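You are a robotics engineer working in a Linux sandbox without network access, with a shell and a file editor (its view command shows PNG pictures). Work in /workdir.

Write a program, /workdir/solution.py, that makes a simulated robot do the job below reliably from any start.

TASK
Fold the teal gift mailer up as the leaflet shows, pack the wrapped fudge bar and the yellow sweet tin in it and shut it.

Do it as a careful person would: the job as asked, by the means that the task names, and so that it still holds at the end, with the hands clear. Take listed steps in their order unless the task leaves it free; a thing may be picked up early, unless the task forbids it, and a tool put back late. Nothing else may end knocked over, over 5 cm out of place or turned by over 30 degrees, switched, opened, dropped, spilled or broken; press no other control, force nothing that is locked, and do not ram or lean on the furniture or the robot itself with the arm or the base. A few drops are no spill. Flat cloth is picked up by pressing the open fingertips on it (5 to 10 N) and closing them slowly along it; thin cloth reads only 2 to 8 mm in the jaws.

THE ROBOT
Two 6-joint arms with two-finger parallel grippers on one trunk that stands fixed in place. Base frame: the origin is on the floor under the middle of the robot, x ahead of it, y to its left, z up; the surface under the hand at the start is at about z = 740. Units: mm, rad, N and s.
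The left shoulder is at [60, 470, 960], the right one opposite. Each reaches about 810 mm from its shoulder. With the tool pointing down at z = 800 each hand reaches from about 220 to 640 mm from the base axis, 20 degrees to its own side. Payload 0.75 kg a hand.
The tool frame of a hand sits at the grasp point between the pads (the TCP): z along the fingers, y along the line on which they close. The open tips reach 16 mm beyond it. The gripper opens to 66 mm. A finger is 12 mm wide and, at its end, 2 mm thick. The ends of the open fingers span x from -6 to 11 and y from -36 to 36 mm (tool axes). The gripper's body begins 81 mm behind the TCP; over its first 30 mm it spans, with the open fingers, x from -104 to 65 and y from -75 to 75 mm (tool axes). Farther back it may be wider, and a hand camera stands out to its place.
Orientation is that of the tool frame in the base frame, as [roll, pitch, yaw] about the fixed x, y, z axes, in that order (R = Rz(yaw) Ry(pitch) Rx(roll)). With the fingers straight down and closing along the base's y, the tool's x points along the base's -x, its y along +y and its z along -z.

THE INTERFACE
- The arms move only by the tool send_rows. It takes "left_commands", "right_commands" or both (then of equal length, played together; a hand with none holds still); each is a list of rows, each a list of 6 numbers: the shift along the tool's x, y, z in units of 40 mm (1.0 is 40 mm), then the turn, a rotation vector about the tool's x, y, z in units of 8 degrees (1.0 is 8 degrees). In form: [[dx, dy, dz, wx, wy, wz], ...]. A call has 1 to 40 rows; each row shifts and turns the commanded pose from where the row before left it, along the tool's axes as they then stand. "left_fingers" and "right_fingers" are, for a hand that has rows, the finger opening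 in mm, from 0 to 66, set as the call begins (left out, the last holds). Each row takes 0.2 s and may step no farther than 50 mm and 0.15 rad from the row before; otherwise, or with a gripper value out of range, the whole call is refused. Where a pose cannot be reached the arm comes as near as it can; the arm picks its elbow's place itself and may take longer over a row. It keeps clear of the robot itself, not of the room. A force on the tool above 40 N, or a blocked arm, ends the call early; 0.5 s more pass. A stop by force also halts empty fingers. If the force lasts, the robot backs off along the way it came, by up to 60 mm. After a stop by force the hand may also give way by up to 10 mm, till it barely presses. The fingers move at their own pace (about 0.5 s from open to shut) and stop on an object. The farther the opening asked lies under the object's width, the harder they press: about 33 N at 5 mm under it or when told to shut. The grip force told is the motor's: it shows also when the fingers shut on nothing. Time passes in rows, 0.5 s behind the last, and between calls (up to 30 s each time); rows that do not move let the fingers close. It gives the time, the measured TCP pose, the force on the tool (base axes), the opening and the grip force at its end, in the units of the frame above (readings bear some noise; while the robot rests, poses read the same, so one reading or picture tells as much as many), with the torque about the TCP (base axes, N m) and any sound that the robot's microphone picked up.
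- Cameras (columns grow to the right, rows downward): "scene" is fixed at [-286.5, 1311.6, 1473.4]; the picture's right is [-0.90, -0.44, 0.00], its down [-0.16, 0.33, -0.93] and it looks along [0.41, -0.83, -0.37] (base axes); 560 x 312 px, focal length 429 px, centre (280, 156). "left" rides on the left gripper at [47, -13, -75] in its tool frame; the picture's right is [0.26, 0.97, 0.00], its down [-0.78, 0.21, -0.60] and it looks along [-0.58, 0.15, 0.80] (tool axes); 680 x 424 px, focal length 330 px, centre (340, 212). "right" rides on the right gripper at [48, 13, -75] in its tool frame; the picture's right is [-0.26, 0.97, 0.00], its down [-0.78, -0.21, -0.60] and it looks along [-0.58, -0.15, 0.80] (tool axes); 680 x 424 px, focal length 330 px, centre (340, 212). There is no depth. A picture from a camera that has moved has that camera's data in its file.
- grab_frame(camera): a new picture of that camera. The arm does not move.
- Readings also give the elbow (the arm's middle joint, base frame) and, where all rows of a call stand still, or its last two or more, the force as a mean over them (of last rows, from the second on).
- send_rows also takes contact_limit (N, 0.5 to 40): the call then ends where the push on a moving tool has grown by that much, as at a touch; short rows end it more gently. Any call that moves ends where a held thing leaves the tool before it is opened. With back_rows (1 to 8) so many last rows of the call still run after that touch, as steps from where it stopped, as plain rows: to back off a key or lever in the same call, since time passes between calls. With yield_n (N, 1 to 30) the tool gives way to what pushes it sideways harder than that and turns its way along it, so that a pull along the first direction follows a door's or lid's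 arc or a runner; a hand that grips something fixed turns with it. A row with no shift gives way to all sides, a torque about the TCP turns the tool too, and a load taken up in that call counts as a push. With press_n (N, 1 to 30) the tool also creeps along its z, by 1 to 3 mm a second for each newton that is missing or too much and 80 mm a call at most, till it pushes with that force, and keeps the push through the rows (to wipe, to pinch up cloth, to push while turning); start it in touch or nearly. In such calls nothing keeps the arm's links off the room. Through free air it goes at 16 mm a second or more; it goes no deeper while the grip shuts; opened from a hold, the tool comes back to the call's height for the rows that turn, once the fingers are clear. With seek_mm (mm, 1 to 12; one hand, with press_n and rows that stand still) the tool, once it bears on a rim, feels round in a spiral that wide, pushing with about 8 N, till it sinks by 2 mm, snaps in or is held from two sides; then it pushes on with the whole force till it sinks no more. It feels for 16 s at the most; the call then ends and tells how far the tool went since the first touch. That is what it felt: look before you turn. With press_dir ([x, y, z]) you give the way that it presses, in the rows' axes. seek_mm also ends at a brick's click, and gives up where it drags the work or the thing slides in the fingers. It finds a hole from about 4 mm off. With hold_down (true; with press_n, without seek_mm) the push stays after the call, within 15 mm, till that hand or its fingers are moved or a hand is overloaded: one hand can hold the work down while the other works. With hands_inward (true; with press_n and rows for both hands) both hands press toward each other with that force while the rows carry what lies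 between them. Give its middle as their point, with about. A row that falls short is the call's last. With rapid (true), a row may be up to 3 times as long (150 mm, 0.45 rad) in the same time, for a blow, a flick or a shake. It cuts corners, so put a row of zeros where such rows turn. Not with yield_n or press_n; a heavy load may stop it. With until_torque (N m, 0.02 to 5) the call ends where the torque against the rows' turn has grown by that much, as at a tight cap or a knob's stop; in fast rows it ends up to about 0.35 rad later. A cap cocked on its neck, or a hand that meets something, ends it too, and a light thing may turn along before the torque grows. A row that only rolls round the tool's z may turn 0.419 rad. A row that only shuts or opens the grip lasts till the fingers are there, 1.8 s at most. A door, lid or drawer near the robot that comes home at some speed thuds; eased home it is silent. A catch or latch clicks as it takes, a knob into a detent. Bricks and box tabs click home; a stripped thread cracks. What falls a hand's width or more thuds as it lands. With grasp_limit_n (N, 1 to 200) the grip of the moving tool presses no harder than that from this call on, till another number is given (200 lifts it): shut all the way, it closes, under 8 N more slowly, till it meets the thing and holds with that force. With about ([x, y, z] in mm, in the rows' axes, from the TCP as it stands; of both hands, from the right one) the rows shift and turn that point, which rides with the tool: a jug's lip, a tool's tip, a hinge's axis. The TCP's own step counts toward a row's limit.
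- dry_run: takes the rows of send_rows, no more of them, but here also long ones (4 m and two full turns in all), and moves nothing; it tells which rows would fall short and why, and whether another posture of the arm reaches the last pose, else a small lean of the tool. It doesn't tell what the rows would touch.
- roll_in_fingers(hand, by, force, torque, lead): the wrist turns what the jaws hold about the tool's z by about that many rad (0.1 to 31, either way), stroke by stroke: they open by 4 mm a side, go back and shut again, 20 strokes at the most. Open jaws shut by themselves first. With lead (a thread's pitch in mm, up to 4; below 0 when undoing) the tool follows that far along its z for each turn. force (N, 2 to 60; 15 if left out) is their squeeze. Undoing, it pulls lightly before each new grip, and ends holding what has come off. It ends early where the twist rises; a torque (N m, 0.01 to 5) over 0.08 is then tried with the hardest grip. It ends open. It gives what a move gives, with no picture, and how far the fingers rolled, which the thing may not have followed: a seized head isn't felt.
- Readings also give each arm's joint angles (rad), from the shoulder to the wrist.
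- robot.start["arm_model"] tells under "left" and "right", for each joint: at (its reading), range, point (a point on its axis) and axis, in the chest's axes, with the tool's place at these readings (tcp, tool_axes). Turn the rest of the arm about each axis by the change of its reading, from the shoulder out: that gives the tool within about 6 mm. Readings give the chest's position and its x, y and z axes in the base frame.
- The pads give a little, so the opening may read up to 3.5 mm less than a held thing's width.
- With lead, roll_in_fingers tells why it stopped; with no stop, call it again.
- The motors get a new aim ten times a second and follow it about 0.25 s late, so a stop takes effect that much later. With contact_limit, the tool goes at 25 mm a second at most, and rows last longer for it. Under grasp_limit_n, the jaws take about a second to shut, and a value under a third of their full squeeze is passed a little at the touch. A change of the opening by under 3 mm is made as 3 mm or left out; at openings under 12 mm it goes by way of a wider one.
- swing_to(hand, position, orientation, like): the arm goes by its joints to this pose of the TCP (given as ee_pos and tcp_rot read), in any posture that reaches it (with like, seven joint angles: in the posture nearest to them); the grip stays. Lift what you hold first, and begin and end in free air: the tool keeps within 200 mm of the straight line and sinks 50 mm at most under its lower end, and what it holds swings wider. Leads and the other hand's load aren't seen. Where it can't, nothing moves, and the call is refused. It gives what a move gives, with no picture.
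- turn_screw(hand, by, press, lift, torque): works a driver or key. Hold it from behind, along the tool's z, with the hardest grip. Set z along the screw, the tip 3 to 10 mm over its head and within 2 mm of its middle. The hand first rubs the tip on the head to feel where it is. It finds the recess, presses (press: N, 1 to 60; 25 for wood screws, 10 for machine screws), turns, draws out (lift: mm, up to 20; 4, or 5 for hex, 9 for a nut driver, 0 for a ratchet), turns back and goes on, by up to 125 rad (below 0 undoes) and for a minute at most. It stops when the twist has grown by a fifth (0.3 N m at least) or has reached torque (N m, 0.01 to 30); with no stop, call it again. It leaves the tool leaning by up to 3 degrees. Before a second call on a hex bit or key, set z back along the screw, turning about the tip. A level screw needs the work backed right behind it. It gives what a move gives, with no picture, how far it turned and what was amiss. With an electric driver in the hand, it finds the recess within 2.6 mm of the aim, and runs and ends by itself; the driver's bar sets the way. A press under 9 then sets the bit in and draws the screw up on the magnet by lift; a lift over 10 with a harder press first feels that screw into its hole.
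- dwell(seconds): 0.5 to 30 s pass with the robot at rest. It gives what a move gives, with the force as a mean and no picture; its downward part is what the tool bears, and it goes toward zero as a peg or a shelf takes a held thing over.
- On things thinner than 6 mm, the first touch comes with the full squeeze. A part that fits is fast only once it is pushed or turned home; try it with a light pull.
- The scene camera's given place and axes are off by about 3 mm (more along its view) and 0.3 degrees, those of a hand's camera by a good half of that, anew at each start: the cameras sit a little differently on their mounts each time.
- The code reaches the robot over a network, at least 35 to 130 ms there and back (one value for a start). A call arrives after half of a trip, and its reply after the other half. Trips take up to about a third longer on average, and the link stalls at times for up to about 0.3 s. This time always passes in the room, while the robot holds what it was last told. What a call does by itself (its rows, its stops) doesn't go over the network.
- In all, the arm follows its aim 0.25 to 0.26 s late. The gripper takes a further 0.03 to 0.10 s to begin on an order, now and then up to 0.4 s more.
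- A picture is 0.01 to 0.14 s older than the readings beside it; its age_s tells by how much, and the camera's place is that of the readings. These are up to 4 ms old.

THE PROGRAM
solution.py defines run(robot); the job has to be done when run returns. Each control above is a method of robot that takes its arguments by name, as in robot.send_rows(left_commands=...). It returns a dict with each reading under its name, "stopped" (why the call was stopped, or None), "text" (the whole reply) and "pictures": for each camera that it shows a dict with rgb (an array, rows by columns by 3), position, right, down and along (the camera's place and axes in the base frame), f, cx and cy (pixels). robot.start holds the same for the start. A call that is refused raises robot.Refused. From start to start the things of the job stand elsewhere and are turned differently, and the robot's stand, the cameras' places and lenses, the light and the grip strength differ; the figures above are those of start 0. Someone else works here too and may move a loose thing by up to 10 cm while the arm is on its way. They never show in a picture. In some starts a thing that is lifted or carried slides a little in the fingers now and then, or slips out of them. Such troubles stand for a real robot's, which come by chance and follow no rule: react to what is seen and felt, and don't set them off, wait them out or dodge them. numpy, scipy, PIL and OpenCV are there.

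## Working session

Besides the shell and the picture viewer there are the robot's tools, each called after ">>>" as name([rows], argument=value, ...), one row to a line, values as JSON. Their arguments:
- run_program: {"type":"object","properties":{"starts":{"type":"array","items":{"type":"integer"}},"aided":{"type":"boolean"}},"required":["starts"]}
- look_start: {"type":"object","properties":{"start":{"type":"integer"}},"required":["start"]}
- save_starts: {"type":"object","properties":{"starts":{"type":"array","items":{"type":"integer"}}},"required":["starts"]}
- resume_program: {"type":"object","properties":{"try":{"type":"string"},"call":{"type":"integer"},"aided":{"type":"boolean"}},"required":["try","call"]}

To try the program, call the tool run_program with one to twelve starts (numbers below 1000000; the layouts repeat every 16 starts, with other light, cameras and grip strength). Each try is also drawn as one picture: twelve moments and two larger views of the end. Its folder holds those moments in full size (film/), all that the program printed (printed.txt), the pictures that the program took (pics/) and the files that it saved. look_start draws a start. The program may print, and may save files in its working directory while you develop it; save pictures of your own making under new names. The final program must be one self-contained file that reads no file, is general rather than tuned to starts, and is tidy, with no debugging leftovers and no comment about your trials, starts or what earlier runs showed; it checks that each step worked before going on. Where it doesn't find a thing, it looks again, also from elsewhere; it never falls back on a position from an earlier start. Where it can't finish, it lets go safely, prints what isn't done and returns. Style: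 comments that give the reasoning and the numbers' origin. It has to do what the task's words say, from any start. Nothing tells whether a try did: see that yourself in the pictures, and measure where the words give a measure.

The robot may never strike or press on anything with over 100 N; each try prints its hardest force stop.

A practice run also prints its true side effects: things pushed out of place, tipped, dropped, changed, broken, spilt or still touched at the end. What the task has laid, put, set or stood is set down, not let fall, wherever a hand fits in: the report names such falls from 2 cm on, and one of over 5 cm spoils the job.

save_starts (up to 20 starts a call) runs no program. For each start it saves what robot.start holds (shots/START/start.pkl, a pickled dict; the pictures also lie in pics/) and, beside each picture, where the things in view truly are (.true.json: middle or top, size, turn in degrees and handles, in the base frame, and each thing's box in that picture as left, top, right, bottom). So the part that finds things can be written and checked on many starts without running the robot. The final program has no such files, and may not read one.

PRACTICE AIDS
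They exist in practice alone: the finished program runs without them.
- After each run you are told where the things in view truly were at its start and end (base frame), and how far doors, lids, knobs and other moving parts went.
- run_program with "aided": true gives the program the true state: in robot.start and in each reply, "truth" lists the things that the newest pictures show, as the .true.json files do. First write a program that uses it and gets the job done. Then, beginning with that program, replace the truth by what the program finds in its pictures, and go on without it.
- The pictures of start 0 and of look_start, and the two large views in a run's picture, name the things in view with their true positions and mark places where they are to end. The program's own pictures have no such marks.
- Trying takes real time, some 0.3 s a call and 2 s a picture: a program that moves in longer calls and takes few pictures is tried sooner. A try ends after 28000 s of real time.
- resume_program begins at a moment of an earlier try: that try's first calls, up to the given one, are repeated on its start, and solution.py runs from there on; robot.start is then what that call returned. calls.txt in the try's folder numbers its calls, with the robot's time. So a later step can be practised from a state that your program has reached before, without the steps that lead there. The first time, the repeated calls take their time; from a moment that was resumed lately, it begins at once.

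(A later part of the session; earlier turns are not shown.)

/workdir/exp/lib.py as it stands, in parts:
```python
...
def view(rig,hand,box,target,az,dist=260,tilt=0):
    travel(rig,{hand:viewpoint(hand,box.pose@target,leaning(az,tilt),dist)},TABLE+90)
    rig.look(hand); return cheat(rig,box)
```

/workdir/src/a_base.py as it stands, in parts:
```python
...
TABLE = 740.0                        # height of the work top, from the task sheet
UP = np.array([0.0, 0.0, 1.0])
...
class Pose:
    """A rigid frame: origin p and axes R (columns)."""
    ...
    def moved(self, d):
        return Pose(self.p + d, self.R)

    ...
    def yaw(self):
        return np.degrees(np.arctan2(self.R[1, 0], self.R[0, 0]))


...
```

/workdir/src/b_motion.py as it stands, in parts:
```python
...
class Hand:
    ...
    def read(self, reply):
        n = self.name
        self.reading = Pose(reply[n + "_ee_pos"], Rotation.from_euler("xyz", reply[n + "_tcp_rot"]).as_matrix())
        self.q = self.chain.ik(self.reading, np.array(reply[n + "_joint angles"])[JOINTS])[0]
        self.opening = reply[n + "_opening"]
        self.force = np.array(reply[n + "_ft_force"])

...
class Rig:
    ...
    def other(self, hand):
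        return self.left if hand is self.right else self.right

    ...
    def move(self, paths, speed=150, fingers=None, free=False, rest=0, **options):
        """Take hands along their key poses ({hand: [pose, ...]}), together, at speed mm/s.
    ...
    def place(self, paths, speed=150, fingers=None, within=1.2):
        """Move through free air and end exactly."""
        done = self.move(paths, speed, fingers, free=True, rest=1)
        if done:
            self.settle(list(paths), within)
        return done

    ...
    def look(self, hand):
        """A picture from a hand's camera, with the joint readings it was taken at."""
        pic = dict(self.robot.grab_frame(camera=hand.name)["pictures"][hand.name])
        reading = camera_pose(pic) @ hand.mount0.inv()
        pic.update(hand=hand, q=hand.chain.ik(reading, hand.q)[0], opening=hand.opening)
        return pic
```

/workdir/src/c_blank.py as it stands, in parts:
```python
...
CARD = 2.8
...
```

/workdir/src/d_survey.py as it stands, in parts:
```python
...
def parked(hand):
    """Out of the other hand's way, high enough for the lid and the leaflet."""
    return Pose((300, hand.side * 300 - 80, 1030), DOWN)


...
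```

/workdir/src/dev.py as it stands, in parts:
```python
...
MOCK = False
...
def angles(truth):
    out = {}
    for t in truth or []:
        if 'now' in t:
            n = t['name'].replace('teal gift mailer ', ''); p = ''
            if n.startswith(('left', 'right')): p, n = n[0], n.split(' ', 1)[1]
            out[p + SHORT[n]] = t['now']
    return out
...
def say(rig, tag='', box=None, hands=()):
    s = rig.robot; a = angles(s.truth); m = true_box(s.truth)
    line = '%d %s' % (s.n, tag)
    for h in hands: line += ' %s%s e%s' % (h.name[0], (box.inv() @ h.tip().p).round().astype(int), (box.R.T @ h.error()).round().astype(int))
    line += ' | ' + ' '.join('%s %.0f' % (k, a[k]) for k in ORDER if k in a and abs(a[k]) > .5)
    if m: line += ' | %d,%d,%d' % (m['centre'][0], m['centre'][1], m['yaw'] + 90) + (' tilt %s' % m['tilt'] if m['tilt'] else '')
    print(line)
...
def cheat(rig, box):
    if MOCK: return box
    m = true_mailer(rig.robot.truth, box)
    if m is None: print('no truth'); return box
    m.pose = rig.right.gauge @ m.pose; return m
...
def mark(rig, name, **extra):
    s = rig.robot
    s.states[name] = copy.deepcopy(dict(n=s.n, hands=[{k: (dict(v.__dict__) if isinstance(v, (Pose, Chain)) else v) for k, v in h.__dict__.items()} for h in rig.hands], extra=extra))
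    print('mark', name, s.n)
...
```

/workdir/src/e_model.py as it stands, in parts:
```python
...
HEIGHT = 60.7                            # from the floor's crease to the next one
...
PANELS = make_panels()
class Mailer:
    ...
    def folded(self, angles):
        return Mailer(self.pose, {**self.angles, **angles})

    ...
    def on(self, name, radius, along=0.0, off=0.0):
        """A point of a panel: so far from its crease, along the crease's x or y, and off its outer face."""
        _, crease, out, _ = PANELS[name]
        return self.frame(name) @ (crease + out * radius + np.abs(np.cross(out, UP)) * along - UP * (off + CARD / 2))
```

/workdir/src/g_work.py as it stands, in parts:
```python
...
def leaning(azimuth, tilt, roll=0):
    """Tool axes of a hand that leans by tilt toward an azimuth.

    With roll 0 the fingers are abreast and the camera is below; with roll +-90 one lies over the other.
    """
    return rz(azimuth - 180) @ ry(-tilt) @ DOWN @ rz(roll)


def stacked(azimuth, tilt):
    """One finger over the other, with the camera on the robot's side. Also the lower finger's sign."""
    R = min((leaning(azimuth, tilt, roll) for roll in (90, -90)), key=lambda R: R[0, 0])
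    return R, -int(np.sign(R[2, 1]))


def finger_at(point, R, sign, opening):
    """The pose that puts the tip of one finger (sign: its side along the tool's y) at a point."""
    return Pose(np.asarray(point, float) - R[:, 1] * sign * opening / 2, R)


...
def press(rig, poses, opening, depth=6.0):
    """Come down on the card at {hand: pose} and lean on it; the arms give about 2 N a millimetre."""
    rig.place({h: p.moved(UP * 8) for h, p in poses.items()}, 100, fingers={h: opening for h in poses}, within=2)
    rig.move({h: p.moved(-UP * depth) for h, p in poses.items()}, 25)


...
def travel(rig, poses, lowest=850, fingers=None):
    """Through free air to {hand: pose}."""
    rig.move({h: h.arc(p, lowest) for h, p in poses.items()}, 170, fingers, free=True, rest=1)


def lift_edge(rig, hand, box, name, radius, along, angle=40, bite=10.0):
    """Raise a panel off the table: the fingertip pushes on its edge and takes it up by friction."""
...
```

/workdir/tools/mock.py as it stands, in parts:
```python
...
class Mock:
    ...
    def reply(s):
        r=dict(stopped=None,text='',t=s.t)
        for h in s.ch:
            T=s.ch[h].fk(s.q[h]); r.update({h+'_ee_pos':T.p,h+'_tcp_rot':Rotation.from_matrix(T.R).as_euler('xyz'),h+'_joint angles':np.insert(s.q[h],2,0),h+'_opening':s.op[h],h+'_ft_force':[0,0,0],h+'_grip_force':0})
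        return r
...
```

```bash
cd /workdir && cat src/e_model.py src/g_work.py src/dev.py exp/lib.py exp/e8.py exp/e9.py build.py
```

```text
# ---------------------------------------------------------------- the mailer as hinged panels

WALL, SIDE, EAR = 53.5, 88.3, 85.0       # creases of front and back wall (x), side walls and ears (y)
HEIGHT = 60.7                            # from the floor's crease to the next one


def make_panels():
    """name: (parent, a point of the crease, the direction away from it, outline), all on the flat blank."""
    def whole(half):
        return half + [(x, -y) for x, y in half[::-1]]

    panels = {
        "floor": (None, (0, 0), (1, 0), whole([(WALL, SIDE), (-WALL, SIDE)])),
        "front": ("floor", (-WALL, 0), (-1, 0), whole([(-WALL, EAR), (-114.2, EAR), (-114.2, 10), (-107, 7), (-104, 1)])),
        "back": ("floor", (WALL, 0), (1, 0), whole([(114.2, EAR), (WALL, EAR)])),
        "lid": ("back", (114.2, 0), (1, 0), whole([(217.7, 76.7), (114.2, 76.7)])),
        "tuck": ("lid", (217.7, 0), (1, 0), whole([(272, 50), (270.3, 58), (265.6, 65.1), (258.4, 69.8), (250, 71.5), (217.7, 71.5)])),
    }
    ear = [(56.5, EAR), (112, EAR), (111, 109), (97.5, 133), (60, 133), (56.5, 129)]
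    sides = {
        "outer": ("floor", SIDE, [(-54.3, SIDE), (54.3, SIDE), (54.3, 149.3), (-54.3, 149.3)]),
        "top": ("outer", 149.3, [(-50.3, 149.3), (50.3, 149.3), (50.3, 156.1), (-50.3, 156.1)]),
        "inner": ("top", 156.1, [(-50.3, 156.1), (50.3, 156.1), (48, 215), (-48, 215)]),
        "front ear": ("front", EAR, [(-x, y) for x, y in ear]),
        "back ear": ("back", EAR, ear),
        "wing": ("lid", 76.7, [(117.5, 76.7), (211.5, 76.7), (194, 128), (161.5, 128), (150, 120.5), (140, 113),
                               (130, 103), (122, 91), (118, 80)]),
    }
    for side in (1, -1):
        for name, (parent, crease, outline) in sides.items():
            panels[name, side] = (parent if parent in panels else (parent, side), (0, side * crease), (0, side),
                                  [(x, side * y) for x, y in outline])
    return {name: (parent, vec(*point, CARD / 2), vec(*out, 0), np.array([(x, y, CARD / 2) for x, y in outline]))
            for name, (parent, point, out, outline) in panels.items()}


PANELS = make_panels()


class Mailer:
    """Where the mailer stands, and how far each panel is folded up from its parent (degrees)."""

    def __init__(self, pose, angles=None):
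        self.pose = pose
        self.angles = {name: 0.0 for name in PANELS if name != "floor"}
        self.angles.update(angles or {})

    def folded(self, angles):
        return Mailer(self.pose, {**self.angles, **angles})

    def frame(self, name):
        """The pose that takes a panel's points on the flat blank to where they are now."""
        parent, crease, out, _ = PANELS[name]
        if parent is None:
            return self.pose
        turn = rot(np.cross(out, UP) * np.radians(self.angles[name]))
        return self.frame(parent) @ Pose(crease - turn @ crease, turn)

    def on(self, name, radius, along=0.0, off=0.0):
        """A point of a panel: so far from its crease, along the crease's x or y, and off its outer face."""
        _, crease, out, _ = PANELS[name]
        return self.frame(name) @ (crease + out * radius + np.abs(np.cross(out, UP)) * along - UP * (off + CARD / 2))


# ---------------------------------------------------------------- basic moves on the mailer

def leaning(azimuth, tilt, roll=0):
    """Tool axes of a hand that leans by tilt toward an azimuth.

    With roll 0 the fingers are abreast and the camera is below; with roll +-90 one lies over the other.
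    """
    return rz(azimuth - 180) @ ry(-tilt) @ DOWN @ rz(roll)


def stacked(azimuth, tilt):
    """One finger over the other, with the camera on the robot's side. Also the lower finger's sign."""
    R = min((leaning(azimuth, tilt, roll) for roll in (90, -90)), key=lambda R: R[0, 0])
    return R, -int(np.sign(R[2, 1]))


def finger_at(point, R, sign, opening):
    """The pose that puts the tip of one finger (sign: its side along the tool's y) at a point."""
    return Pose(np.asarray(point, float) - R[:, 1] * sign * opening / 2, R)


def steps(first, last, size=5):
    return np.linspace(first, last, int(np.ceil(abs(last - first) / size)) + 1)


def press(rig, poses, opening, depth=6.0):
    """Come down on the card at {hand: pose} and lean on it; the arms give about 2 N a millimetre."""
    rig.place({h: p.moved(UP * 8) for h, p in poses.items()}, 100, fingers={h: opening for h in poses}, within=2)
    rig.move({h: p.moved(-UP * depth) for h, p in poses.items()}, 25)


def let_go(rig, hands, rise=40):
    """Take the load off first, so that the card isn't dragged."""
    rig.move({h: [h.goal().moved(UP * 14), h.goal().moved(UP * rise)] for h in hands}, 50)


def travel(rig, poses, lowest=850, fingers=None):
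    """Through free air to {hand: pose}."""
    rig.move({h: h.arc(p, lowest) for h, p in poses.items()}, 170, fingers, free=True, rest=1)


def lift_edge(rig, hand, box, name, radius, along, angle=40, bite=10.0):
    """Raise a panel off the table: the fingertip pushes on its edge and takes it up by friction."""
    _, crease, out, _ = PANELS[name]
    R, low = stacked(box.pose.yaw() + np.degrees(np.arctan2(out[1], out[0])), 15)

    def at(r, a, z=0.0):
        return finger_at(box.folded({name: a}).on(name, r, along) + UP * z, R, low, 50)

    travel(rig, {hand: at(radius + 8, 0, 50)}, TABLE + 70, {hand: 50})
    rig.place({hand: at(radius + 6, 0, 6)}, 60)
    rig.move({hand: [at(radius + 5, 0, -1.2), at(radius - bite, 0, -0.9)]}, 15)
    say(rig, 'bite', box.pose, [hand])
    for a in range(5, angle + 1, 5):
        rig.move({hand: [at(radius - bite, b) for b in (a - 2.5, a)]}, 15)
        say(rig, 'a%d' % a, box.pose, [hand]); print(rig.reply[hand.name + '_grip_force'], end=' ')
    rig.move({hand: [at(radius + 12, angle), at(radius + 25, angle / 2)]}, 50)
    say(rig, 'free', box.pose, [hand])


def fold_over(rig, hand, box, name, radius, along, first, last, tilt=45, speed=80):
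    """Push a panel round its crease with the shut fingers' tip."""
    _, crease, out, _ = PANELS[name]
    R, _ = stacked(box.pose.yaw() + np.degrees(np.arctan2(out[1], out[0])), tilt)
    rig.move({hand: [Pose(box.folded({name: a}).on(name, radius, along, 1), R) for a in steps(first, last)]}, speed)


# ======== development harness
import pickle, copy, os
MOCK = False
np.set_printoptions(suppress=True, linewidth=200, precision=1)
SHORT = {'front wall':'FW','back wall':'BW','lid':'LID','tuck flap':'TF','outer wall':'O','wall top':'T','inner wall':'I','front ear':'FE','back ear':'BE','lid wing':'W'}
ORDER = 'FW BW LID TF lO lT lI lFE lBE lW rO rT rI rFE rBE rW'.split()
class Spy:
    """counts calls, keeps the state after each for resuming, logs the truth"""
    def __init__(s, robot, n=0):
        s.robot, s.start, s.Refused, s.n, s.states, s.rig, s.truth, s.log, s.pics = robot, robot.start, robot.Refused, n, {}, None, robot.start.get('truth'), [], []
    def __getattr__(s, name):
        f = getattr(s.robot, name)
        def call(**k):
            r = f(**k); s.n += 1
            if r.get('truth'): s.truth = r['truth']
            if r.get('stopped'): print('   STOP', s.n, r['stopped'][:150])
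            for line in r['text'].splitlines():
                if 'sound' in line or 'heard' in line or 'short' in line: print('   ', s.n, line[:200])
            s.log.append((s.n, name, {a: b for a, b in r.items() if a not in ('pictures', 'text')}))
            if name == 'grab_frame': s.pics.append((s.n, k['camera'], {a: b for a, b in r['pictures'][k['camera']].items()}, s.truth))
            return r
        return call
def angles(truth):
    out = {}
    for t in truth or []:
        if 'now' in t:
            n = t['name'].replace('teal gift mailer ', ''); p = ''
            if n.startswith(('left', 'right')): p, n = n[0], n.split(' ', 1)[1]
            out[p + SHORT[n]] = t['now']
    return out
def true_box(truth):
    m = [t for t in truth or [] if t['name'] == 'teal gift mailer']
    return m[0] if m else None
def say(rig, tag='', box=None, hands=()):
    s = rig.robot; a = angles(s.truth); m = true_box(s.truth)
    line = '%d %s' % (s.n, tag)
    for h in hands: line += ' %s%s e%s' % (h.name[0], (box.inv() @ h.tip().p).round().astype(int), (box.R.T @ h.error()).round().astype(int))
    line += ' | ' + ' '.join('%s %.0f' % (k, a[k]) for k in ORDER if k in a and abs(a[k]) > .5)
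    if m: line += ' | %d,%d,%d' % (m['centre'][0], m['centre'][1], m['yaw'] + 90) + (' tilt %s' % m['tilt'] if m['tilt'] else '')
    print(line)
KEYS = {'FW':'front','BW':'back','LID':'lid','TF':'tuck'}
for _p,_s in (('l',1),('r',-1)):
    for _k,_n in (('O','outer'),('T','top'),('I','inner'),('FE','front ear'),('BE','back ear'),('W','wing')): KEYS[_p+_k]=(_n,_s)
ALONG = {'front ear':-84,'back ear':84,'wing':166}
def short(n):
    n = n.replace('teal gift mailer ', ''); p = ''
    if n.startswith(('left', 'right')): p, n = n[0], n.split(' ', 1)[1]
    return p + SHORT[n]
def true_mailer(truth, last):
    """the true mailer in the true base frame"""
    m = last.folded({KEYS[k]: v for k, v in angles(truth).items()}); m.pose = flat(0,0,0); A=[];B=[]
    known = {KEYS[k] for k in angles(truth)} | {'floor'}
    for t in truth:
        if t['name']=='teal gift mailer': A.append((0,0)); B.append(t['centre'][:2]); yaw=t['yaw']+90
        elif 'pivot' in t:
            n=KEYS[short(t['name'])]; p=PANELS[n][0]; ok=True
            while p: ok&=p in known; p=PANELS[p][0]
            if ok: A.append(m.on(n,0,ALONG.get(n[0],0),-CARD/2)[:2]); B.append(t['pivot'][:2])
    if len(A)<3: return None
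    A,B=np.array(A,float),np.array(B,float); a,b=A-A.mean(0),B-B.mean(0)
    yaw=np.degrees(np.arctan2((a[:,0]*b[:,1]-a[:,1]*b[:,0]).sum(),(a*b).sum()))
    m.pose=flat(*(B.mean(0)-rz(yaw)[:2,:2]@A.mean(0)),yaw); return m
def gauge(rig, pose):
    rig.right.gauge = pose @ true_mailer(rig.robot.truth, Mailer(pose)).pose.inv() if not MOCK else None
def cheat(rig, box):
    if MOCK: return box
    m = true_mailer(rig.robot.truth, box)
    if m is None: print('no truth'); return box
    m.pose = rig.right.gauge @ m.pose; return m
def true_thing(rig, word):
    if MOCK: return flat(*{'fudge':(305,221,-18),'tin':(497,180,-5)}[word])
    for log in rig.robot.log[::-1]+[(0,0,rig.robot.start)]:
        for t in log[2].get('truth') or []:
            if word in t['name']: return rig.right.gauge @ flat(*t['centre'][:2], t['yaw'])
def mark(rig, name, **extra):
    s = rig.robot
    s.states[name] = copy.deepcopy(dict(n=s.n, hands=[{k: (dict(v.__dict__) if isinstance(v, (Pose, Chain)) else v) for k, v in h.__dict__.items()} for h in rig.hands], extra=extra))
    print('mark', name, s.n)
def plain(x):
    if isinstance(x, Pose): return {'__pose__': (x.p, x.R)}
    if isinstance(x, Hand): return x.name
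    if isinstance(x, Mailer): return {'__mailer__': (plain(x.pose), x.angles)}
    if isinstance(x, dict): return {k: plain(v) for k, v in x.items()}
    if isinstance(x, (list, tuple)): return type(x)(plain(v) for v in x)
    return x
def unplain(x):
    if isinstance(x, dict) and '__mailer__' in x: return Mailer(unplain(x['__mailer__'][0]), x['__mailer__'][1])
    if isinstance(x, dict): return Pose(*x['__pose__']) if '__pose__' in x else {k: unplain(v) for k, v in x.items()}
    if isinstance(x, (list, tuple)): return type(x)(unplain(v) for v in x)
    return x
def restore(robot, st):
    rig = Rig.__new__(Rig); rig.robot = Spy(robot, st['n']); hs = []
    for d in st['hands']:
        h = Hand.__new__(Hand)
        for k, v in d.items():
            if k == 'chain': c = Chain.__new__(Chain); c.__dict__.update(v); v = c
            elif isinstance(v, dict) and set(v) == {'p', 'R'}: v = Pose(v['p'], v['R'])
            setattr(h, k, v)
        hs.append(h)
    rig.left, rig.right = rig.hands = tuple(hs); rig.reply = robot.start
    return rig, st['extra']
def run(robot):
    import traceback, base64
    if STATE: rig, extra = restore(robot, unplain(pickle.loads(base64.b64decode(STATE))))
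    else: rig, extra = Rig(Spy(robot)), {}
    try: experiment(rig, **extra)
    except Exception: print(traceback.format_exc()[-900:])
    pickle.dump(plain(rig.robot.states), open('states.pkl', 'wb'))
    pickle.dump((rig.robot.log, rig.robot.pics), open('log.pkl', 'wb'))
def dwell(rig, s):
    if not MOCK: rig.take(rig.robot.dwell(seconds=s))
def carry(rig, box, goal, spots, lean=25):
    keys=lambda h,p,z: Pose(p@(*spots[h],CARD+z), leaning(h.side*110,lean))
    travel(rig,{h:keys(h,box.pose,60) for h in spots},TABLE+80,{h:0 for h in spots})
    press(rig,{h:keys(h,box.pose,0) for h in spots},0,5)
    say(rig,'pressed',box.pose,list(spots))
    rig.move({h:[keys(h,box.pose.toward(goal,u),-5) for u in np.linspace(0,1,20)] for h in spots},60)
    say(rig,'carried',goal,list(spots))
    let_go(rig,list(spots),60)
    box.pose=goal
def shift_thing(rig,thing,to,width,limit):
    L=rig.left
    g=lambda p,z: Pose(p@(0,0,z),p.R@ry(0)@DOWN)
    travel(rig,{L:g(thing,60)},TABLE+70,{L:66})
    rig.place({L:g(thing,4)},60)
    rig.grip({L:0},8,grasp_limit_n=limit); print(L.opening,rig.reply['left_grip_force'])
    rig.move({L:[g(thing,15),g(to,15)]},120)
    rig.move({L:g(to,4)},30)
    rig.grip({L:66},3,grasp_limit_n=200)
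    rig.move({L:g(to,70)},100)
def view(rig,hand,box,target,az,dist=260,tilt=0):
    travel(rig,{hand:viewpoint(hand,box.pose@target,leaning(az,tilt),dist)},TABLE+90)
    rig.look(hand); return cheat(rig,box)
def carry(rig, box, goal, spots, lean=25):
    keys=lambda h,p,z: Pose(p@(*spots[h],CARD+z), leaning(h.side*110,lean))
    travel(rig,{h:keys(h,box.pose,60) for h in spots},TABLE+80,{h:0 for h in spots})
    press(rig,{h:keys(h,box.pose,0) for h in spots},0,5)
    say(rig,'pressed',box.pose,list(spots))
    rig.move({h:[keys(h,box.pose.toward(goal,u),-5) for u in np.linspace(0,1,20)] for h in spots},60)
    say(rig,'carried',goal,list(spots))
    let_go(rig,list(spots),60)
    box.pose=goal
def shift_thing(rig,thing,to,width,limit):
    L=rig.left
    g=lambda p,z: Pose(p@(0,0,z),p.R@ry(0)@DOWN)
    travel(rig,{L:g(thing,60)},TABLE+70,{L:66})
    rig.place({L:g(thing,4)},60)
    rig.grip({L:0},8,grasp_limit_n=limit); print(L.opening,rig.reply['left_grip_force'])
    rig.move({L:[g(thing,15),g(to,15)]},120)
    rig.move({L:g(to,4)},30)
    rig.grip({L:66},3,grasp_limit_n=200)
    rig.move({L:g(to,70)},100)
def view(rig,hand,box,target,az,dist=260,tilt=0):
    travel(rig,{hand:viewpoint(hand,box.pose@target,leaning(az,tilt),dist)},TABLE+90)
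    rig.look(hand); return cheat(rig,box)
def experiment(rig):
    L,R=rig.hands
    box=survey(rig); travel(rig,{L:parked(L)})
    travel(rig,{R:overlook(R,box@(30,0,0),330)}); rig.look(R)
    gauge(rig,box); box=Mailer(box); mark(rig,'cal',box=box)
    travel(rig,{R:parked(R)})
    shift_thing(rig,true_thing(rig,'tin'),flat(550,320,0),46,15)
    shift_thing(rig,true_thing(rig,'fudge'),flat(265,310,0),36,4)
    mark(rig,'cleared',box=box)
    travel(rig,{L:parked(L)})
    carry(rig,box,flat(390,-50,5),{R:(0,0)},15)
    travel(rig,{R:Pose(box.pose@(-60,-110,80),leaning(-110,25))})
    box=cheat(rig,box)
    for i in range(3):
        carry(rig,box,flat(390,-30,90),{L:(90,110),R:(-90,-110)})
        travel(rig,{L:parked(L)})
        box=view(rig,R,box,(0,0,0),-130,300,-15); print(box.pose.p,box.pose.yaw())
        if abs(box.pose.yaw()-90)<8: break
    mark(rig,'turned',box=box)
    travel(rig,{R:parked(R)})
    hold=Pose(box.pose@(32,0,CARD),leaning(box.pose.yaw(),40))
    travel(rig,{L:hold.moved(UP*60)},TABLE+80)
    press(rig,{L:hold},60)
    box=view(rig,R,box,(-60,0,0),-100,260,0); say(rig,'held',box.pose,[L])
    mark(rig,'held',box=box)
    lift_edge(rig,R,box,'front',HEIGHT,22)
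    rig.look(R)
    mark(rig,'lifted',box=box)
def experiment(rig,box):
    L,R=rig.hands
    lift_edge(rig,R,box,'front',HEIGHT,22)
    if not MOCK and angles(rig.robot.truth)['FW']<5: return
    box=cheat(rig,box)
    Rh,_=stacked(box.pose.yaw()+180,45)
    P=lambda x,y,z: Pose(box.pose@(x,y,z),Rh)
    rig.place({R:P(-130,20,5)},60,fingers={R:0})
    rig.move({R:P(-105,20,5)},40); say(rig,'under',box.pose,[R])
    fold_over(rig,R,box,'front',45,20,10,90); say(rig,'90',box.pose,[R])
    fold_over(rig,R,box,'front',45,20,90,130); say(rig,'130',box.pose,[R])
    fold_over(rig,R,box,'front',45,20,130,140,speed=30); say(rig,'140',box.pose,[R])
    fold_over(rig,R,box,'front',45,20,140,148,speed=30); say(rig,'148',box.pose,[R])
    mark(rig,'over',box=box)
    dwell(rig,20)
    fold_over(rig,R,box,'front',45,20,148,50); say(rig,'back',box.pose,[R])
    box=view(rig,R,box,(-30,0,30),-100,260,0)
    mark(rig,'front',box=box)
#!/usr/bin/env python3
"""build.py exp.py [run mark]: solution.py = library + harness + experiment"""
import sys,glob,pickle,base64
src=''.join(open(f).read() for f in sorted(glob.glob('/workdir/src/[a-z]_*.py')))
state=''
if len(sys.argv)>2:
    d=glob.glob('/workdir/runs/'+sys.argv[2]+'*')[0]
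    st=pickle.load(open(d+'/states.pkl','rb'))[sys.argv[3]]; state=base64.b64encode(pickle.dumps(st)).decode(); print('resume',d.split('/')[-1],st['n'])
open('/workdir/solution.py','w').write(src+open('/workdir/src/dev.py').read()+'STATE=%r\n'%state+open('/workdir/exp/lib.py').read()+open(sys.argv[1]).read())
compile(open('/workdir/solution.py').read(),'s','exec')
```

```bash
cd /workdir && cat src/c_blank.py src/d_survey.py; cat tools/lg.py tools/mock.py; ls runs start0 start0/pics
```

```text
# ---------------------------------------------------------------- the flat blank
# The mailer's frame: origin under the middle of its floor, x toward the lid, y to the left.

CARD = 2.8
# Left half of the blank's outline in mm, measured in rectified pictures.
HALF_OUTLINE = np.array([
    (272, 0), (272, 50), (270.3, 58), (265.6, 65.1), (258.4, 69.8), (250, 71.5), (218.5, 71.5), (218.5, 76.7),
    (211.5, 76.7), (194, 128), (161.5, 128), (150, 120.5), (140, 113), (130, 103), (122, 91), (118, 80),
    (117.5, 76.7), (114.2, 76.7), (114.2, 85), (112, 85), (111, 109), (97.5, 133), (60, 133), (56.5, 129),
    (56.5, 85), (54.3, 85), (54.3, 149.3), (50.3, 149.3), (50.3, 156), (48, 215), (-48, 215), (-50.3, 156),
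    (-50.3, 149.3), (-54.3, 149.3), (-54.3, 85), (-56.5, 85), (-56.5, 129), (-60, 133), (-97.5, 133),
    (-111, 109), (-112, 85), (-114.2, 85), (-114.2, 10), (-107, 7), (-104, 0)], float)
OUTLINE = np.vstack([HALF_OUTLINE, (HALF_OUTLINE * (1, -1))[-2:0:-1]])


def tealness(rgb):
    """About 0.5 on the card and -0.2 on the wood, whatever the light."""
    f = rgb.astype("f4") + 6
    return (f[..., 1] + f[..., 2] - 2 * f[..., 0]) / f.sum(-1)


def project(points, camera, pic):
    """Pixels (array indices) and depths of points, for a camera pose in their frame."""
    c = (np.asarray(points, float) - camera.p) @ camera.R
    depth = np.maximum(c[..., 2:], 1.0)
    return c[..., :2] / depth * pic["f"] + (pic["cx"] - 0.5, pic["cy"] - 0.5), c[..., 2]


def rays(pixels, pic):
    uv = (np.asarray(pixels, float) + 0.5 - (pic["cx"], pic["cy"])) / pic["f"]
    return np.c_[uv, np.ones(len(uv))]


def on_plane(directions, camera, height):
    d = directions @ camera.R.T
    return camera.p + d * ((height - camera.p[2]) / np.minimum(d[:, 2], -0.05))[:, None]


def pixels_of(mask, most):
    v, u = np.nonzero(mask)
    pick = np.linspace(0, len(u) - 1, min(most, len(u))).astype(int)
    return np.c_[u[pick], v[pick]]


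def finger_corners(sign, opening):
    """Corners of a finger's hull in the tool frame, measured with the other hand's camera."""
    out = []
    for z, x0, x1, y0, y1 in ((16, -2, 8.5, 0, 1.5), (-40, -19, 22, 3.5, 22), (-68, -28, 32, 5, 27)):
        out += [(x, sign * (opening / 2 + y), z) for x in (x0, x1) for y in (y0, y1)]
    return np.array(out)


def finger_mask(pic, margin=9):
    """Where a hand camera's own fingers hide the view."""
    mask = np.zeros(pic["rgb"].shape[:2], "u1")
    if "hand" in pic:
        for sign in (1, -1):
            uv, _ = project(finger_corners(sign, pic["opening"]), pic["hand"].mount, pic)
            cv2.fillConvexPoly(mask, cv2.convexHull(np.clip(uv, -5000, 5000).astype("i4")), 1)
        mask = cv2.dilate(mask, cv2.getStructuringElement(cv2.MORPH_ELLIPSE, (2 * margin + 1,) * 2))
    return mask > 0


def card_and_wood(pic):
    """Masks of the mailer (without the leaflet's small drawings) and of what clearly is not card."""
    soft = cv2.GaussianBlur(pic["rgb"], (0, 0), 1.2)
    teal, bright, seen = tealness(soft), soft.max(-1), ~finger_mask(pic)
    card = ndi.binary_opening((teal > 0.25) & (bright > 30) & seen, np.ones((3, 3)))
    labels, _ = ndi.label(card)
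    sizes = np.bincount(labels.ravel())
    sizes[0] = 0
    return (sizes > 0.1 * sizes.max())[labels] & card, (teal < -0.05) & (bright > 50) & seen


def outline_distance():
    """Signed distance to the blank's outline, as a function of points in its frame."""
    mask = np.zeros((900, 900), "u1")
    cv2.fillPoly(mask, [np.round((OUTLINE[:, ::-1] + 450) * 16).astype("i4")], 1, shift=4)
    field = ndi.distance_transform_edt(1 - mask) - ndi.distance_transform_edt(mask)
    return lambda p: ndi.map_coordinates(field, (p[:, :2] + 450).T, order=1, mode="nearest")


DISTANCE = outline_distance()


def blank_rays(pic):
    """Rays through the card's rim, through the card, and through the wood around it."""
    card, wood = card_and_wood(pic)
    rim = card & ~ndi.binary_erosion(card, border_value=1) & ndi.binary_dilation(wood, iterations=4)
    around = wood & (ndi.distance_transform_edt(~card) < 40)
    return [rays(pixels_of(m, n), pic) for m, n in ((rim, 300), (card, 200), (around, 200))]


def misfit(rim, card, wood):
    return np.r_[DISTANCE(rim), np.maximum(DISTANCE(card), 0), np.minimum(DISTANCE(wood), 0)]


def search_blank(pic, camera):
    """Best pose of the flat blank for one picture, from no guess; with its mean misfit in mm."""
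    points = [on_plane(r, camera, TABLE + CARD) for r in blank_rays(pic)]
    if len(points[0]) < 100:
        return None, np.inf
    middle = np.median(points[1], 0)

    def residual(x):
        back = flat(*x).inv()
        return misfit(*(back @ p for p in points))

    seeds = [(*(middle - rz(yaw) @ (dx, dy, 0))[:2], yaw)
             for yaw in range(-180, 180, 12) for dx in range(-60, 181, 30) for dy in range(-120, 121, 30)]
    seeds.sort(key=lambda x: np.minimum(np.abs(residual(x)), 40).mean())
    fits = [least_squares(residual, x, loss="cauchy", f_scale=6, max_nfev=25).x for x in seeds[:5]]
    scores = [np.minimum(np.abs(residual(x)), 20).mean() for x in fits]
    return flat(*fits[int(np.argmin(scores))]), min(scores)


def nudged(camera, x):
    """A camera pose shifted by x[:3] mm and turned by x[3:] / 300 rad, which moves the view alike."""
    return Pose(camera.p + x[:3], rot(x[3:] / 300) @ camera.R)


def rim_points(step=3.0):
    points, normals = [], []
    for a, b in zip(OUTLINE, np.roll(OUTLINE, -1, 0)):
        along, length = unit(b - a), np.linalg.norm(b - a)
        for u in np.arange(2, length - 1.9, step):
            points.append((*(a + along * u), CARD))
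            normals.append((along[1], -along[0], 0))
    return np.array(points), np.array(normals)


def find_rim(pic, camera, points, normals, reach):
    """Where card turns to wood along each normal, within reach pixels of where it is expected."""
    uv, depth = project(points, camera, pic)
    along = project(points + np.cross(normals, UP), camera, pic)[0] - uv
    across = np.c_[along[:, 1], -along[:, 0]] / np.maximum(np.linalg.norm(along, axis=1), 1e-6)[:, None]
    across *= np.sign(((project(points + normals, camera, pic)[0] - uv) * across).sum(1))[:, None]
    steps = np.arange(-reach - 3, reach + 3.01, 0.5)
    grid = (uv[:, None] + across[:, None] * steps[:, None]).astype("f4")
    line = cv2.remap(cv2.GaussianBlur(pic["rgb"].astype("f4"), (0, 0), 0.7), grid, None, cv2.INTER_LINEAR)
    hidden = cv2.remap(finger_mask(pic).astype("u1"), grid, None, cv2.INTER_NEAREST, borderValue=1).any(1)
    teal, colour = tealness(line), line[..., 1:].mean(-1) - line[..., 0]
    half = (colour[:, :2].mean(1) + colour[:, -2:].mean(1)) / 2
    k, i = np.argmax(colour < half[:, None], 1).clip(1), np.arange(len(uv))
    offset = steps[k - 1] + 0.5 * (colour[i, k - 1] - half) / (colour[i, k - 1] - colour[i, k] + 1e-6)
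    good = (depth > 0) & ~hidden & (teal[:, 0] > 0.2) & (teal[:, -1] < 0) & (np.abs(offset) <= reach)
    return points[good], (uv + across * offset[:, None])[good], across[good]


def view_of_blank(pic, camera):
    """Refine a camera pose in the flat blank's frame. Returns it with its whitening matrix, or None."""
    directions = blank_rays(pic)
    if len(directions[0]) < 100:
        return None

    def rough(x):
        cam = nudged(camera, x)
        return np.r_[misfit(*(on_plane(d, cam, CARD) for d in directions)), x[:3] / 5, x[3:] / 8]

    x = np.zeros(6)
    for scale in (20, 6, 2):
        x = least_squares(rough, x, loss="cauchy", f_scale=scale, x_scale=5, max_nfev=25).x
    camera = nudged(camera, x)
    for reach in (8, 4, 2.5):
        points, found, across = find_rim(pic, camera, *rim_points(), reach)
        if len(points) < 100:
            return None
        fit = least_squares(lambda x: ((project(points, nudged(camera, x), pic)[0] - found) * across).sum(1),
                            np.zeros(6), loss="cauchy", f_scale=reach / 5)
        camera = nudged(camera, fit.x)
    if np.median(np.abs(fit.fun)) > 0.8:
        return None
    # Errors along one edge go together, so they count as 1.5 px each; the readings add 0.5 mm.
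    spread = np.linalg.inv(fit.jac.T @ fit.jac + 1e-4 * np.eye(6)) * 1.5 ** 2 + np.diag([0.25] * 3 + [0.1] * 3)
    return camera, np.linalg.cholesky(np.linalg.inv(spread)).T


# Likely size of an arm's errors: six joint zeros, the camera's shift and turn on its mount (the
# task sheet's figures), and the shift of the arm's foot.
ERROR_SPREAD = np.r_[np.radians([1, 0.7, 0.7, 3, 3, 3]), [2] * 3, np.radians([0.25] * 3), [2.5] * 2]


def fit_arms(hands, views, breaks):
    """Fit joint zeros, camera mounts and the blank's poses to views (picture, camera, whitening).

    The blank lies anew from each view in breaks on. Returns its last pose and the misfit of the whole.
    """
    def apply(x):
        for hand, y in zip(hands, x[:28].reshape(2, 14) * ERROR_SPREAD):
            hand.zero, hand.shift = y[:6], vec(y[12], y[13], 0)
            hand.mount = Pose(hand.mount0.p + y[6:9], rot(y[9:12]) @ hand.mount0.R)
        return [flat(*b) for b in x[28:].reshape(-1, 3)]

    def residual(x):
        blanks, out = apply(x), []
        for i, (pic, seen, whiten) in enumerate(views):
            camera = blanks[np.searchsorted(breaks, i, "right")].inv() @ pic["hand"].camera(pic["q"])
            out.append(whiten @ np.r_[camera.p - seen.p, 300 * rotvec(camera.R @ seen.R.T)])
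        return np.r_[np.ravel(out), x[:28]]

    guesses = [camera_pose(views[i][0]) @ views[i][1].inv() for i in [0] + breaks]
    start = np.r_[np.zeros(28), np.ravel([(*g.p[:2], g.yaw()) for g in guesses])]
    fit = least_squares(residual, start, method="lm", ftol=1e-3)
    return apply(fit.x)[-1], 2 * fit.cost


def calibrate(hands, views):
    """Calibrate the arms, allowing for the blank having been moved between two views."""
    breaks, cost = [], fit_arms(hands, views, [])[1]
    while cost > 9 * len(views) and len(breaks) < 2:       # six numbers a view, each off by about 1
        tries = [sorted(breaks + [i]) for i in range(1, len(views)) if i not in breaks]
        costs = [fit_arms(hands, views, t)[1] for t in tries]
        if min(costs) > cost - 30:
            break
        breaks, cost = tries[int(np.argmin(costs))], min(costs)
    blank, cost = fit_arms(hands, views, breaks)
    print("calibration", len(views), breaks, round(cost))
    return blank, cost / len(views)


# ---------------------------------------------------------------- finding the blank, calibrating the arms

AIRSPACE = (250, -270, 860), (450, 200, 1050)     # for looking round: clear of the robot's platform and the leaflet


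def parked(hand):
    """Out of the other hand's way, high enough for the lid and the leaflet."""
    return Pose((300, hand.side * 300 - 80, 1030), DOWN)


def viewpoint(hand, target, R, distance):
    """The fingertip pose with axes R whose camera looks at target from so far."""
    camera = target - R @ hand.mount.R[:, 2] * distance
    return Pose(camera + R @ (TIP - hand.mount.p), R)


def overlook(hand, target, distance, yaw=0):
    """The steepest view of target that the arm reaches."""
    for pitch in (30, 20, 10, 0, -10, -20):
        pose = viewpoint(hand, target, rz(yaw) @ ry(pitch) @ DOWN, distance)
        pose.p = np.clip(pose.p, *AIRSPACE)
        q, err = hand.solve(pose)
        if err < 0.5 and q[2] > 0.3:
            break
    return hand.tip(q)


def find_blank(rig):
    """A first idea of where the blank lies: the scene camera tells the right hand where to look."""
    scene = rig.robot.start["pictures"]["scene"]
    guess, _ = search_blank(scene, camera_pose(scene))
    spots = [vec(380, y, TABLE) for y in (-150, 0, -280)]      # a sweep over the table, if that fails
    for spot in ([guess @ (40, 0, 0)] if guess else []) + spots:
        pose = overlook(rig.right, spot, 370)
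        rig.move({rig.left: rig.left.arc(parked(rig.left)), rig.right: rig.right.arc(pose)}, free=True, rest=2)
        pic = rig.look(rig.right)
        found, score = search_blank(pic, rig.right.camera(pic["q"]))
        if score < 5 and card_and_wood(pic)[0].sum() > 25000:     # half of the blank, at this distance
            return found
    raise Failed("the mailer was not found")


def plan_views(hand, target, count):
    """Joint angles of the views of target that together tell the most about the arm's errors."""
    options = []
    for yaw in range(-105, 106, 30):
        for pitch in (-25, 0, 25, 50):
            for roll in (-40, -15, 15, 40):
                R = rz(yaw) @ ry(pitch) @ rx(roll) @ DOWN
                pose = viewpoint(hand, target, R, 270)
                pose.p = np.clip(pose.p, *AIRSPACE)
                camera = Pose(pose @ -TIP, R) @ hand.mount
                sight = (target - camera.p) @ camera.R
                if sight[2] < 0.95 * np.linalg.norm(sight) or unit(target - camera.p)[2] > -0.62:
                    continue
                q, err = hand.solve(pose)
                wrist = hand.chain.links(q)[1][4]
                if err < 0.5 and q[2] > 0.35 and abs(q[3]) < 1.7 and q[4] > 0.4 and abs(q[5]) < 2.6 and wrist[2] > 950:
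                    options.append((q, view_jacobian(hand, q, target)))
    knowledge, chosen = np.eye(14), []
    while options and len(chosen) < count:
        best = max(range(len(options)), key=lambda i: np.linalg.slogdet(knowledge + options[i][1].T @ options[i][1])[1])
        q, jac = options.pop(best)
        knowledge += jac.T @ jac
        chosen.append(q)
    tour = [hand.aim]
    while chosen:
        tour.append(chosen.pop(int(np.argmin([np.abs(q - tour[-1]).max() for q in chosen]))))
    return tour[1:]


def view_jacobian(hand, q, target):
    """How each of an arm's errors shifts (mm) and turns (0.3 degrees) the target in the camera's eyes."""
    tool, points, axes = hand.chain.links(q)
    eye, none = tool @ hand.mount.p, np.zeros(3)
    columns = [np.r_[np.cross(a, target - p), a] for p, a in zip(points, axes)]
    columns += [np.r_[a, none] for a in tool.R.T] + [np.r_[np.cross(a, target - eye), a] for a in tool.R.T]
    columns += [np.r_[a, none] for a in np.eye(3)[:2]]
    return np.array(columns).T * ERROR_SPREAD * np.repeat([1, 200], 3)[:, None]


def survey(rig):
    """Calibrate both arms on the flat blank and return its pose."""
    for _ in range(3):
        blank, views = find_blank(rig), []
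        for hand in (rig.right, rig.left):
            other = rig.other(hand)
            rig.move({other: other.arc(parked(other))}, 200, free=True)
            for q in plan_views(hand, blank @ (35, 0, 0), 7):
                rig.move({hand: hand.arc(hand.tip(q), lowest=850)}, 200, free=True, rest=3)
                pic = rig.look(hand)
                camera = hand.camera(pic["q"])
                view = view_of_blank(pic, blank.inv() @ camera)
                if view is None:                         # it may have been moved
                    found = search_blank(pic, camera)[0]
                    view = found and view_of_blank(pic, found.inv() @ camera)
                    blank = found if view else blank
                if view:
                    views.append((pic, *view))
        if all(sum(v[0]["hand"] is h for v in views) >= 5 for h in rig.hands):
            blank, misfit_per_view = calibrate(rig.hands, views)
            if misfit_per_view < 20:
                return blank
    raise Failed("the arms could not be calibrated on the blank")
import sys,pickle,glob; sys.path.insert(0,'/workdir')
from solution import *
d=glob.glob('/workdir/runs/'+sys.argv[1]+'*')[0]; h=sys.argv[2]; a,b=int(sys.argv[3]),int(sys.argv[4])
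log,pics=pickle.load(open(d+'/log.pkl','rb'))
for n,name,r in log:
    if a<=n<=b and name!='grab_frame':
        print(n,np.array(r[h+'_ee_pos']),'F',np.array(r[h+'_ft_force']),'op',r[h+'_opening'],r[h+'_grip_force'],{k:v for k,v in angles(r.get('truth')).items() if abs(v)>.35})
"""kinematic dry run of solution.py: reach, joint limits, clearance of hands from table, platform and each other"""
import sys,pickle,json,os,io,contextlib; sys.path.insert(0,'/workdir')
import numpy as np, solution as S
from solution import *
from scipy.spatial import cKDTree
def boxpts(x,y,z,st=8):
    g=np.stack(np.meshgrid(*[np.linspace(a,b,max(2,int((b-a)/st)+1)) for a,b in (x,y,z)],indexing='ij'),-1)
    m=np.ones(g.shape[:3],bool); m[1:-1,1:-1,1:-1]=False; return g[m]
def hand_points(side,opening):
    P={}
    f=[]
    for sg in (1,-1):
        c=finger_corners(sg,opening).reshape(3,4,3)
        for a,b in ((0,1),(1,2)):
            for u in np.linspace(0,1,12):
                q=c[a]*(1-u)+c[b]*u
                for v in np.linspace(0,1,5):
                    for w in (0,.5,1): f.append((q[0]*(1-v)+q[2]*v)*(1-w)+(q[1]*(1-v)+q[3]*v)*w)
    P['fingers']=np.array(f)
    P['rail']=np.vstack([boxpts((-30,22),(-75,75),(-112,-81)),boxpts((-25,25),(-opening/2-27,opening/2+27),(-85,-66)),boxpts((-30,25),(-35,35),(-180,-112))])
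    P['d405']=np.vstack([boxpts((-104,-58),(-22,22),(-135,-84)),boxpts((-60,-30),(-15,15),(-135,-105))])
    P['cam']=np.vstack([boxpts((42,65),(-side*13-12,-side*13+12),(-98,-74)),boxpts((20,45),(-side*13-4,-side*13+4),(-96,-86))])
    P['wrist']=boxpts((-25,25),(-25,25),(-235,-180))
    return P
class Mock:
    Refused=Exception
    def __init__(s,start):
        s.start=start; s.ch={h:Chain(start,h) for h in ('left','right')}; s.q={h:s.ch[h].at.copy() for h in s.ch}; s.cmd={h:s.ch[h].tool for h in s.ch}; s.op={h:66 for h in s.ch}; s.t=0; s.n=0; s.hands=None; s.trace=[]
    def reply(s):
        r=dict(stopped=None,text='',t=s.t)
        for h in s.ch:
            T=s.ch[h].fk(s.q[h]); r.update({h+'_ee_pos':T.p,h+'_tcp_rot':Rotation.from_matrix(T.R).as_euler('xyz'),h+'_joint angles':np.insert(s.q[h],2,0),h+'_opening':s.op[h],h+'_ft_force':[0,0,0],h+'_grip_force':0})
        return r
    def send_rows(s,**k):
        s.n+=1; n=max(len(k.get(h+'_commands',[])) for h in s.ch); warn={}
        for i in range(n):
            pts={}
            for h in s.ch:
                s.op[h]=k.get(h+'_fingers',s.op[h])
                if h+'_commands' in k:
                    r=np.array(k[h+'_commands'][i]); s.cmd[h]=s.cmd[h]@Pose(r[:3]*40,rot(r[3:]*np.radians(8))); q,e=s.ch[h].ik(s.cmd[h],s.q[h])
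                    if e>2: warn[h+' short']=round(e)
                    if np.abs(q-s.q[h]).max()>.45: warn[h+' jump']=round(np.abs(q-s.q[h]).max(),2)
                    if abs(q[4])<.15: warn[h+' singular']=round(q[4],2)
                    if q[2]<.2: warn[h+' stretched']=round(q[2],2)
                    s.q[h]=q
                H=getattr(s.hands,h) if s.hands else None
                T=H.tool(s.q[h]) if H else s.ch[h].fk(s.q[h]); P=hand_points(1 if h=='left' else -1,s.op[h]); L=s.ch[h].links(s.q[h])[1]
                W={a:T@b for a,b in P.items()}; W['fore']=(np.linspace(L[2],L[4],20)[:,None]+np.vstack([np.eye(3),-np.eye(3)])*25).reshape(-1,3)
                for a,p in W.items():
                    if a!='fingers' and p[:,2].min()<TABLE+8: warn[h+' '+a+' table']=min(warn.get(h+' '+a+' table',99),round(p[:,2].min()-TABLE))
                    d=np.maximum(p[:,0]-165,np.maximum(p[:,2]-835,770-p[:,2])).min()
                    if d<10: warn[h+' '+a+' platform']=min(warn.get(h+' '+a+' platform',99),round(d))
                pts[h]=np.vstack(list(W.values()))
            d=cKDTree(pts['left']).query(pts['right'],distance_upper_bound=40)[0].min()
            if d<15: warn['hands']=min(warn.get('hands',99),round(d))
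            s.t+=.2
        s.t+=.55
        if warn: print('   !! call',s.n,warn)
        return s.reply()
    def grab_frame(s,camera):
        s.n+=1; pic=dict(s.start['pictures'][camera])
        if camera!='scene':
            h=getattr(s.hands,camera); c=s.ch[camera].fk(s.q[camera])@h.mount0; pic.update(position=c.p,right=c.R[:,0],down=c.R[:,1],along=c.R[:,2])
        return dict(stopped=None,text='',pictures={camera:pic})
def main(n):
    st=pickle.load(open(f'/workdir/shots/{n}/start.pkl','rb')); m=Mock(st)
    t=[t for t in json.load(open(f'/workdir/shots/{n}/pics/000_scene.true.json'))['things'] if t['name']=='teal gift mailer'][0]
    S.survey=lambda rig: flat(*t['centre'][:2],t['yaw']+90)
    S.locate_flat=lambda rig,hand,guess: (rig.look(hand),guess)[1]
    S.MOCK=True
    if S.STATE:
        import base64; rig,extra=restore(m,unplain(pickle.loads(base64.b64decode(S.STATE)))); m.n=rig.robot.n
        for h in rig.hands: m.q[h.name]=h.aim.copy(); m.cmd[h.name]=h.command=h.chain.fk(h.aim); m.op[h.name]=h.opening; h.q=h.aim.copy()
    else: rig,extra=Rig(Spy(m)),{}
    for h in rig.hands: h.sag*=0;h.sag_load*=0;h.friction*=0;h.friction_load*=0
    m.hands=rig
    S.say=lambda rig,tag='',*a,**k: print(rig.robot.n,tag,end='; ')
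    S.experiment(rig,**extra); print('\nmock time %.0f s, %d calls'%(m.t,m.n))
if __name__=='__main__': main(int(sys.argv[1]))
runs:
002_start1
003_start5
004_start3
004_start8
004_start9
005_start3
006_start3
007_start8
008_start8
009_start8
010_start8
011_start8
012_start8
013_start8
014_start8
015_start13
016_start13
017_start13
018_start13
019_start13

start0:
pics

start0/pics:
000_left.json
000_left.png
000_right.json
000_right.png
000_scene.json
000_scene.png
```

View /workdir/start0/pics/000_scene.png

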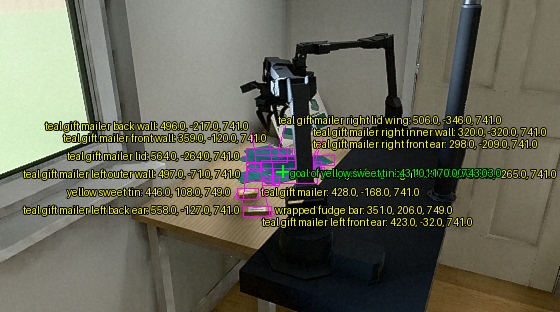

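View /workdir/start0/pics/000_right.png

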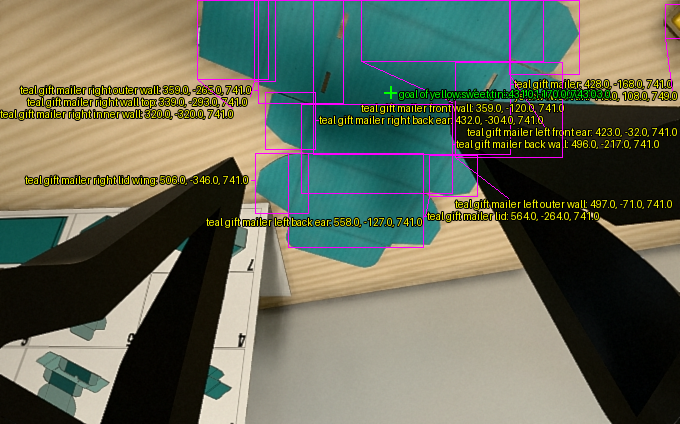

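```bash
cd /workdir && git add -A src exp tools build.py >/dev/null 2>&1; git commit -qm "work in progress" ; python3 - <<'E'
import re
s=open('src/g_work.py').read()
a=s.index('def lift_edge'); b=s.index('def fold_over')
s=s[:a]+'''def lift_edge(rig, hand, box, name, radius, along, angle=45, bite=20.0, tilt=15):
    """Raise a panel off the table: the fingertip pushes on its edge and takes it up by friction."""
    _, crease, out, _ = PANELS[name]
    R, low = stacked(box.pose.yaw() + np.degrees(np.arctan2(out[1], out[0])), tilt)

    def at(r, a, z=0.0):
        return finger_at(box.folded({name: a}).on(name, r, along) + UP * z, R, low, 50)

    def inside(a):
        return at(radius, a).moved(at(radius - bite, a / 2).p - at(radius, a / 2).p)

    travel(rig, {hand: at(radius + 8, 0, 50)}, TABLE + 70, {hand: 50})
    rig.place({hand: at(radius + 6, 0, 6)}, 60)
    rig.move({hand: [at(radius + 5, 0, -2.5), at(radius - bite, 0, -2.5)]}, 20)
    say(rig, 'bite', box.pose, [hand]); print(hand.force, rig.other(hand).force, end=' ')
    for a in range(9, angle + 1, 9):
        rig.move({hand: [inside(b) for b in (a - 4.5, a)]}, 20)
        say(rig, 'a%d' % a, box.pose, [hand]); print(rig.reply[hand.name + '_grip_force'], end=' ')
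    rig.move({hand: [at(radius + 12, angle), at(radius + 25, angle / 2)]}, 50)
    say(rig, 'free', box.pose, [hand])


'''+s[b:]
open('src/g_work.py','w').write(s)
E
cat > exp/e10.py <<'E'
def experiment(rig,box):
    L,R=rig.hands
    travel(rig,{R:parked(R)})
    hold=Pose(box.pose@(15,0,CARD),leaning(box.pose.yaw(),35))
    travel(rig,{L:hold.moved(UP*60)},TABLE+80)
    press(rig,{L:hold},0,12)
    box=view(rig,R,box,(-60,0,0),-100,260,0); say(rig,'held',box.pose,[L]); print(L.force)
    mark(rig,'held',box=box)
    for tilt,bite in ((15,22),(35,22),(15,30)):
        lift_edge(rig,R,box,'front',HEIGHT,22,45,bite,tilt)
        box=cheat(rig,box)
        if not MOCK and angles(rig.robot.truth)['FW']>5: break
    rig.look(R)
    mark(rig,'lifted',box=box)
E
./build.py exp/e10.py 016 turned && python3 tools/mock.py 13 | tail -5
```

```text
resume 016_start13 85
116 a36; 0    !! call 117 {'hands': 2}
117 a45; 0    !! call 118 {'hands': 6}
118 free; mark lifted 119

mock time 55 s, 119 callsbash: git: command not found
```

```bash
cd /workdir && python3 tools/mock.py 13 | head -20
```

```text
91 held; [0 0 0]
mark held 91
   !! call 94 {'hands': 11}
94 bite; [0 0 0] [0 0 0]    !! call 95 {'hands': 8}
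95 a9; 0    !! call 96 {'hands': 3}
96 a18; 0    !! call 97 {'hands': 5}
97 a27; 0    !! call 98 {'hands': 5}
98 a36; 0    !! call 99 {'hands': 5}
99 a45; 0    !! call 100 {'hands': 14}
100 free; 103 bite; [0 0 0] [0 0 0] 104 a9; 0 105 a18; 0 106 a27; 0 107 a36; 0 108 a45; 0 109 free;    !! call 112 {'hands': 4}
112 bite; [0 0 0] [0 0 0]    !! call 113 {'hands': 2}
113 a9; 0    !! call 114 {'hands': 4}
114 a18; 0    !! call 115 {'hands': 2}
115 a27; 0    !! call 116 {'hands': 3}
116 a36; 0    !! call 117 {'hands': 2}
117 a45; 0    !! call 118 {'hands': 6}
118 free; mark lifted 119

mock time 55 s, 119 calls
```

```bash
cd /workdir && mkdir -p bak && cp -r src bak/src1 && sed -i 's/((15,22),(35,22),(15,30))/((25,22),(40,22),(25,30))/; s/leaning(box.pose.yaw(),35)/leaning(box.pose.yaw(),40)/' exp/e10.py && ./build.py exp/e10.py 016 turned && python3 tools/mock.py 13 | grep -c '!!'
```

```text
resume 016_start13 85
0
```

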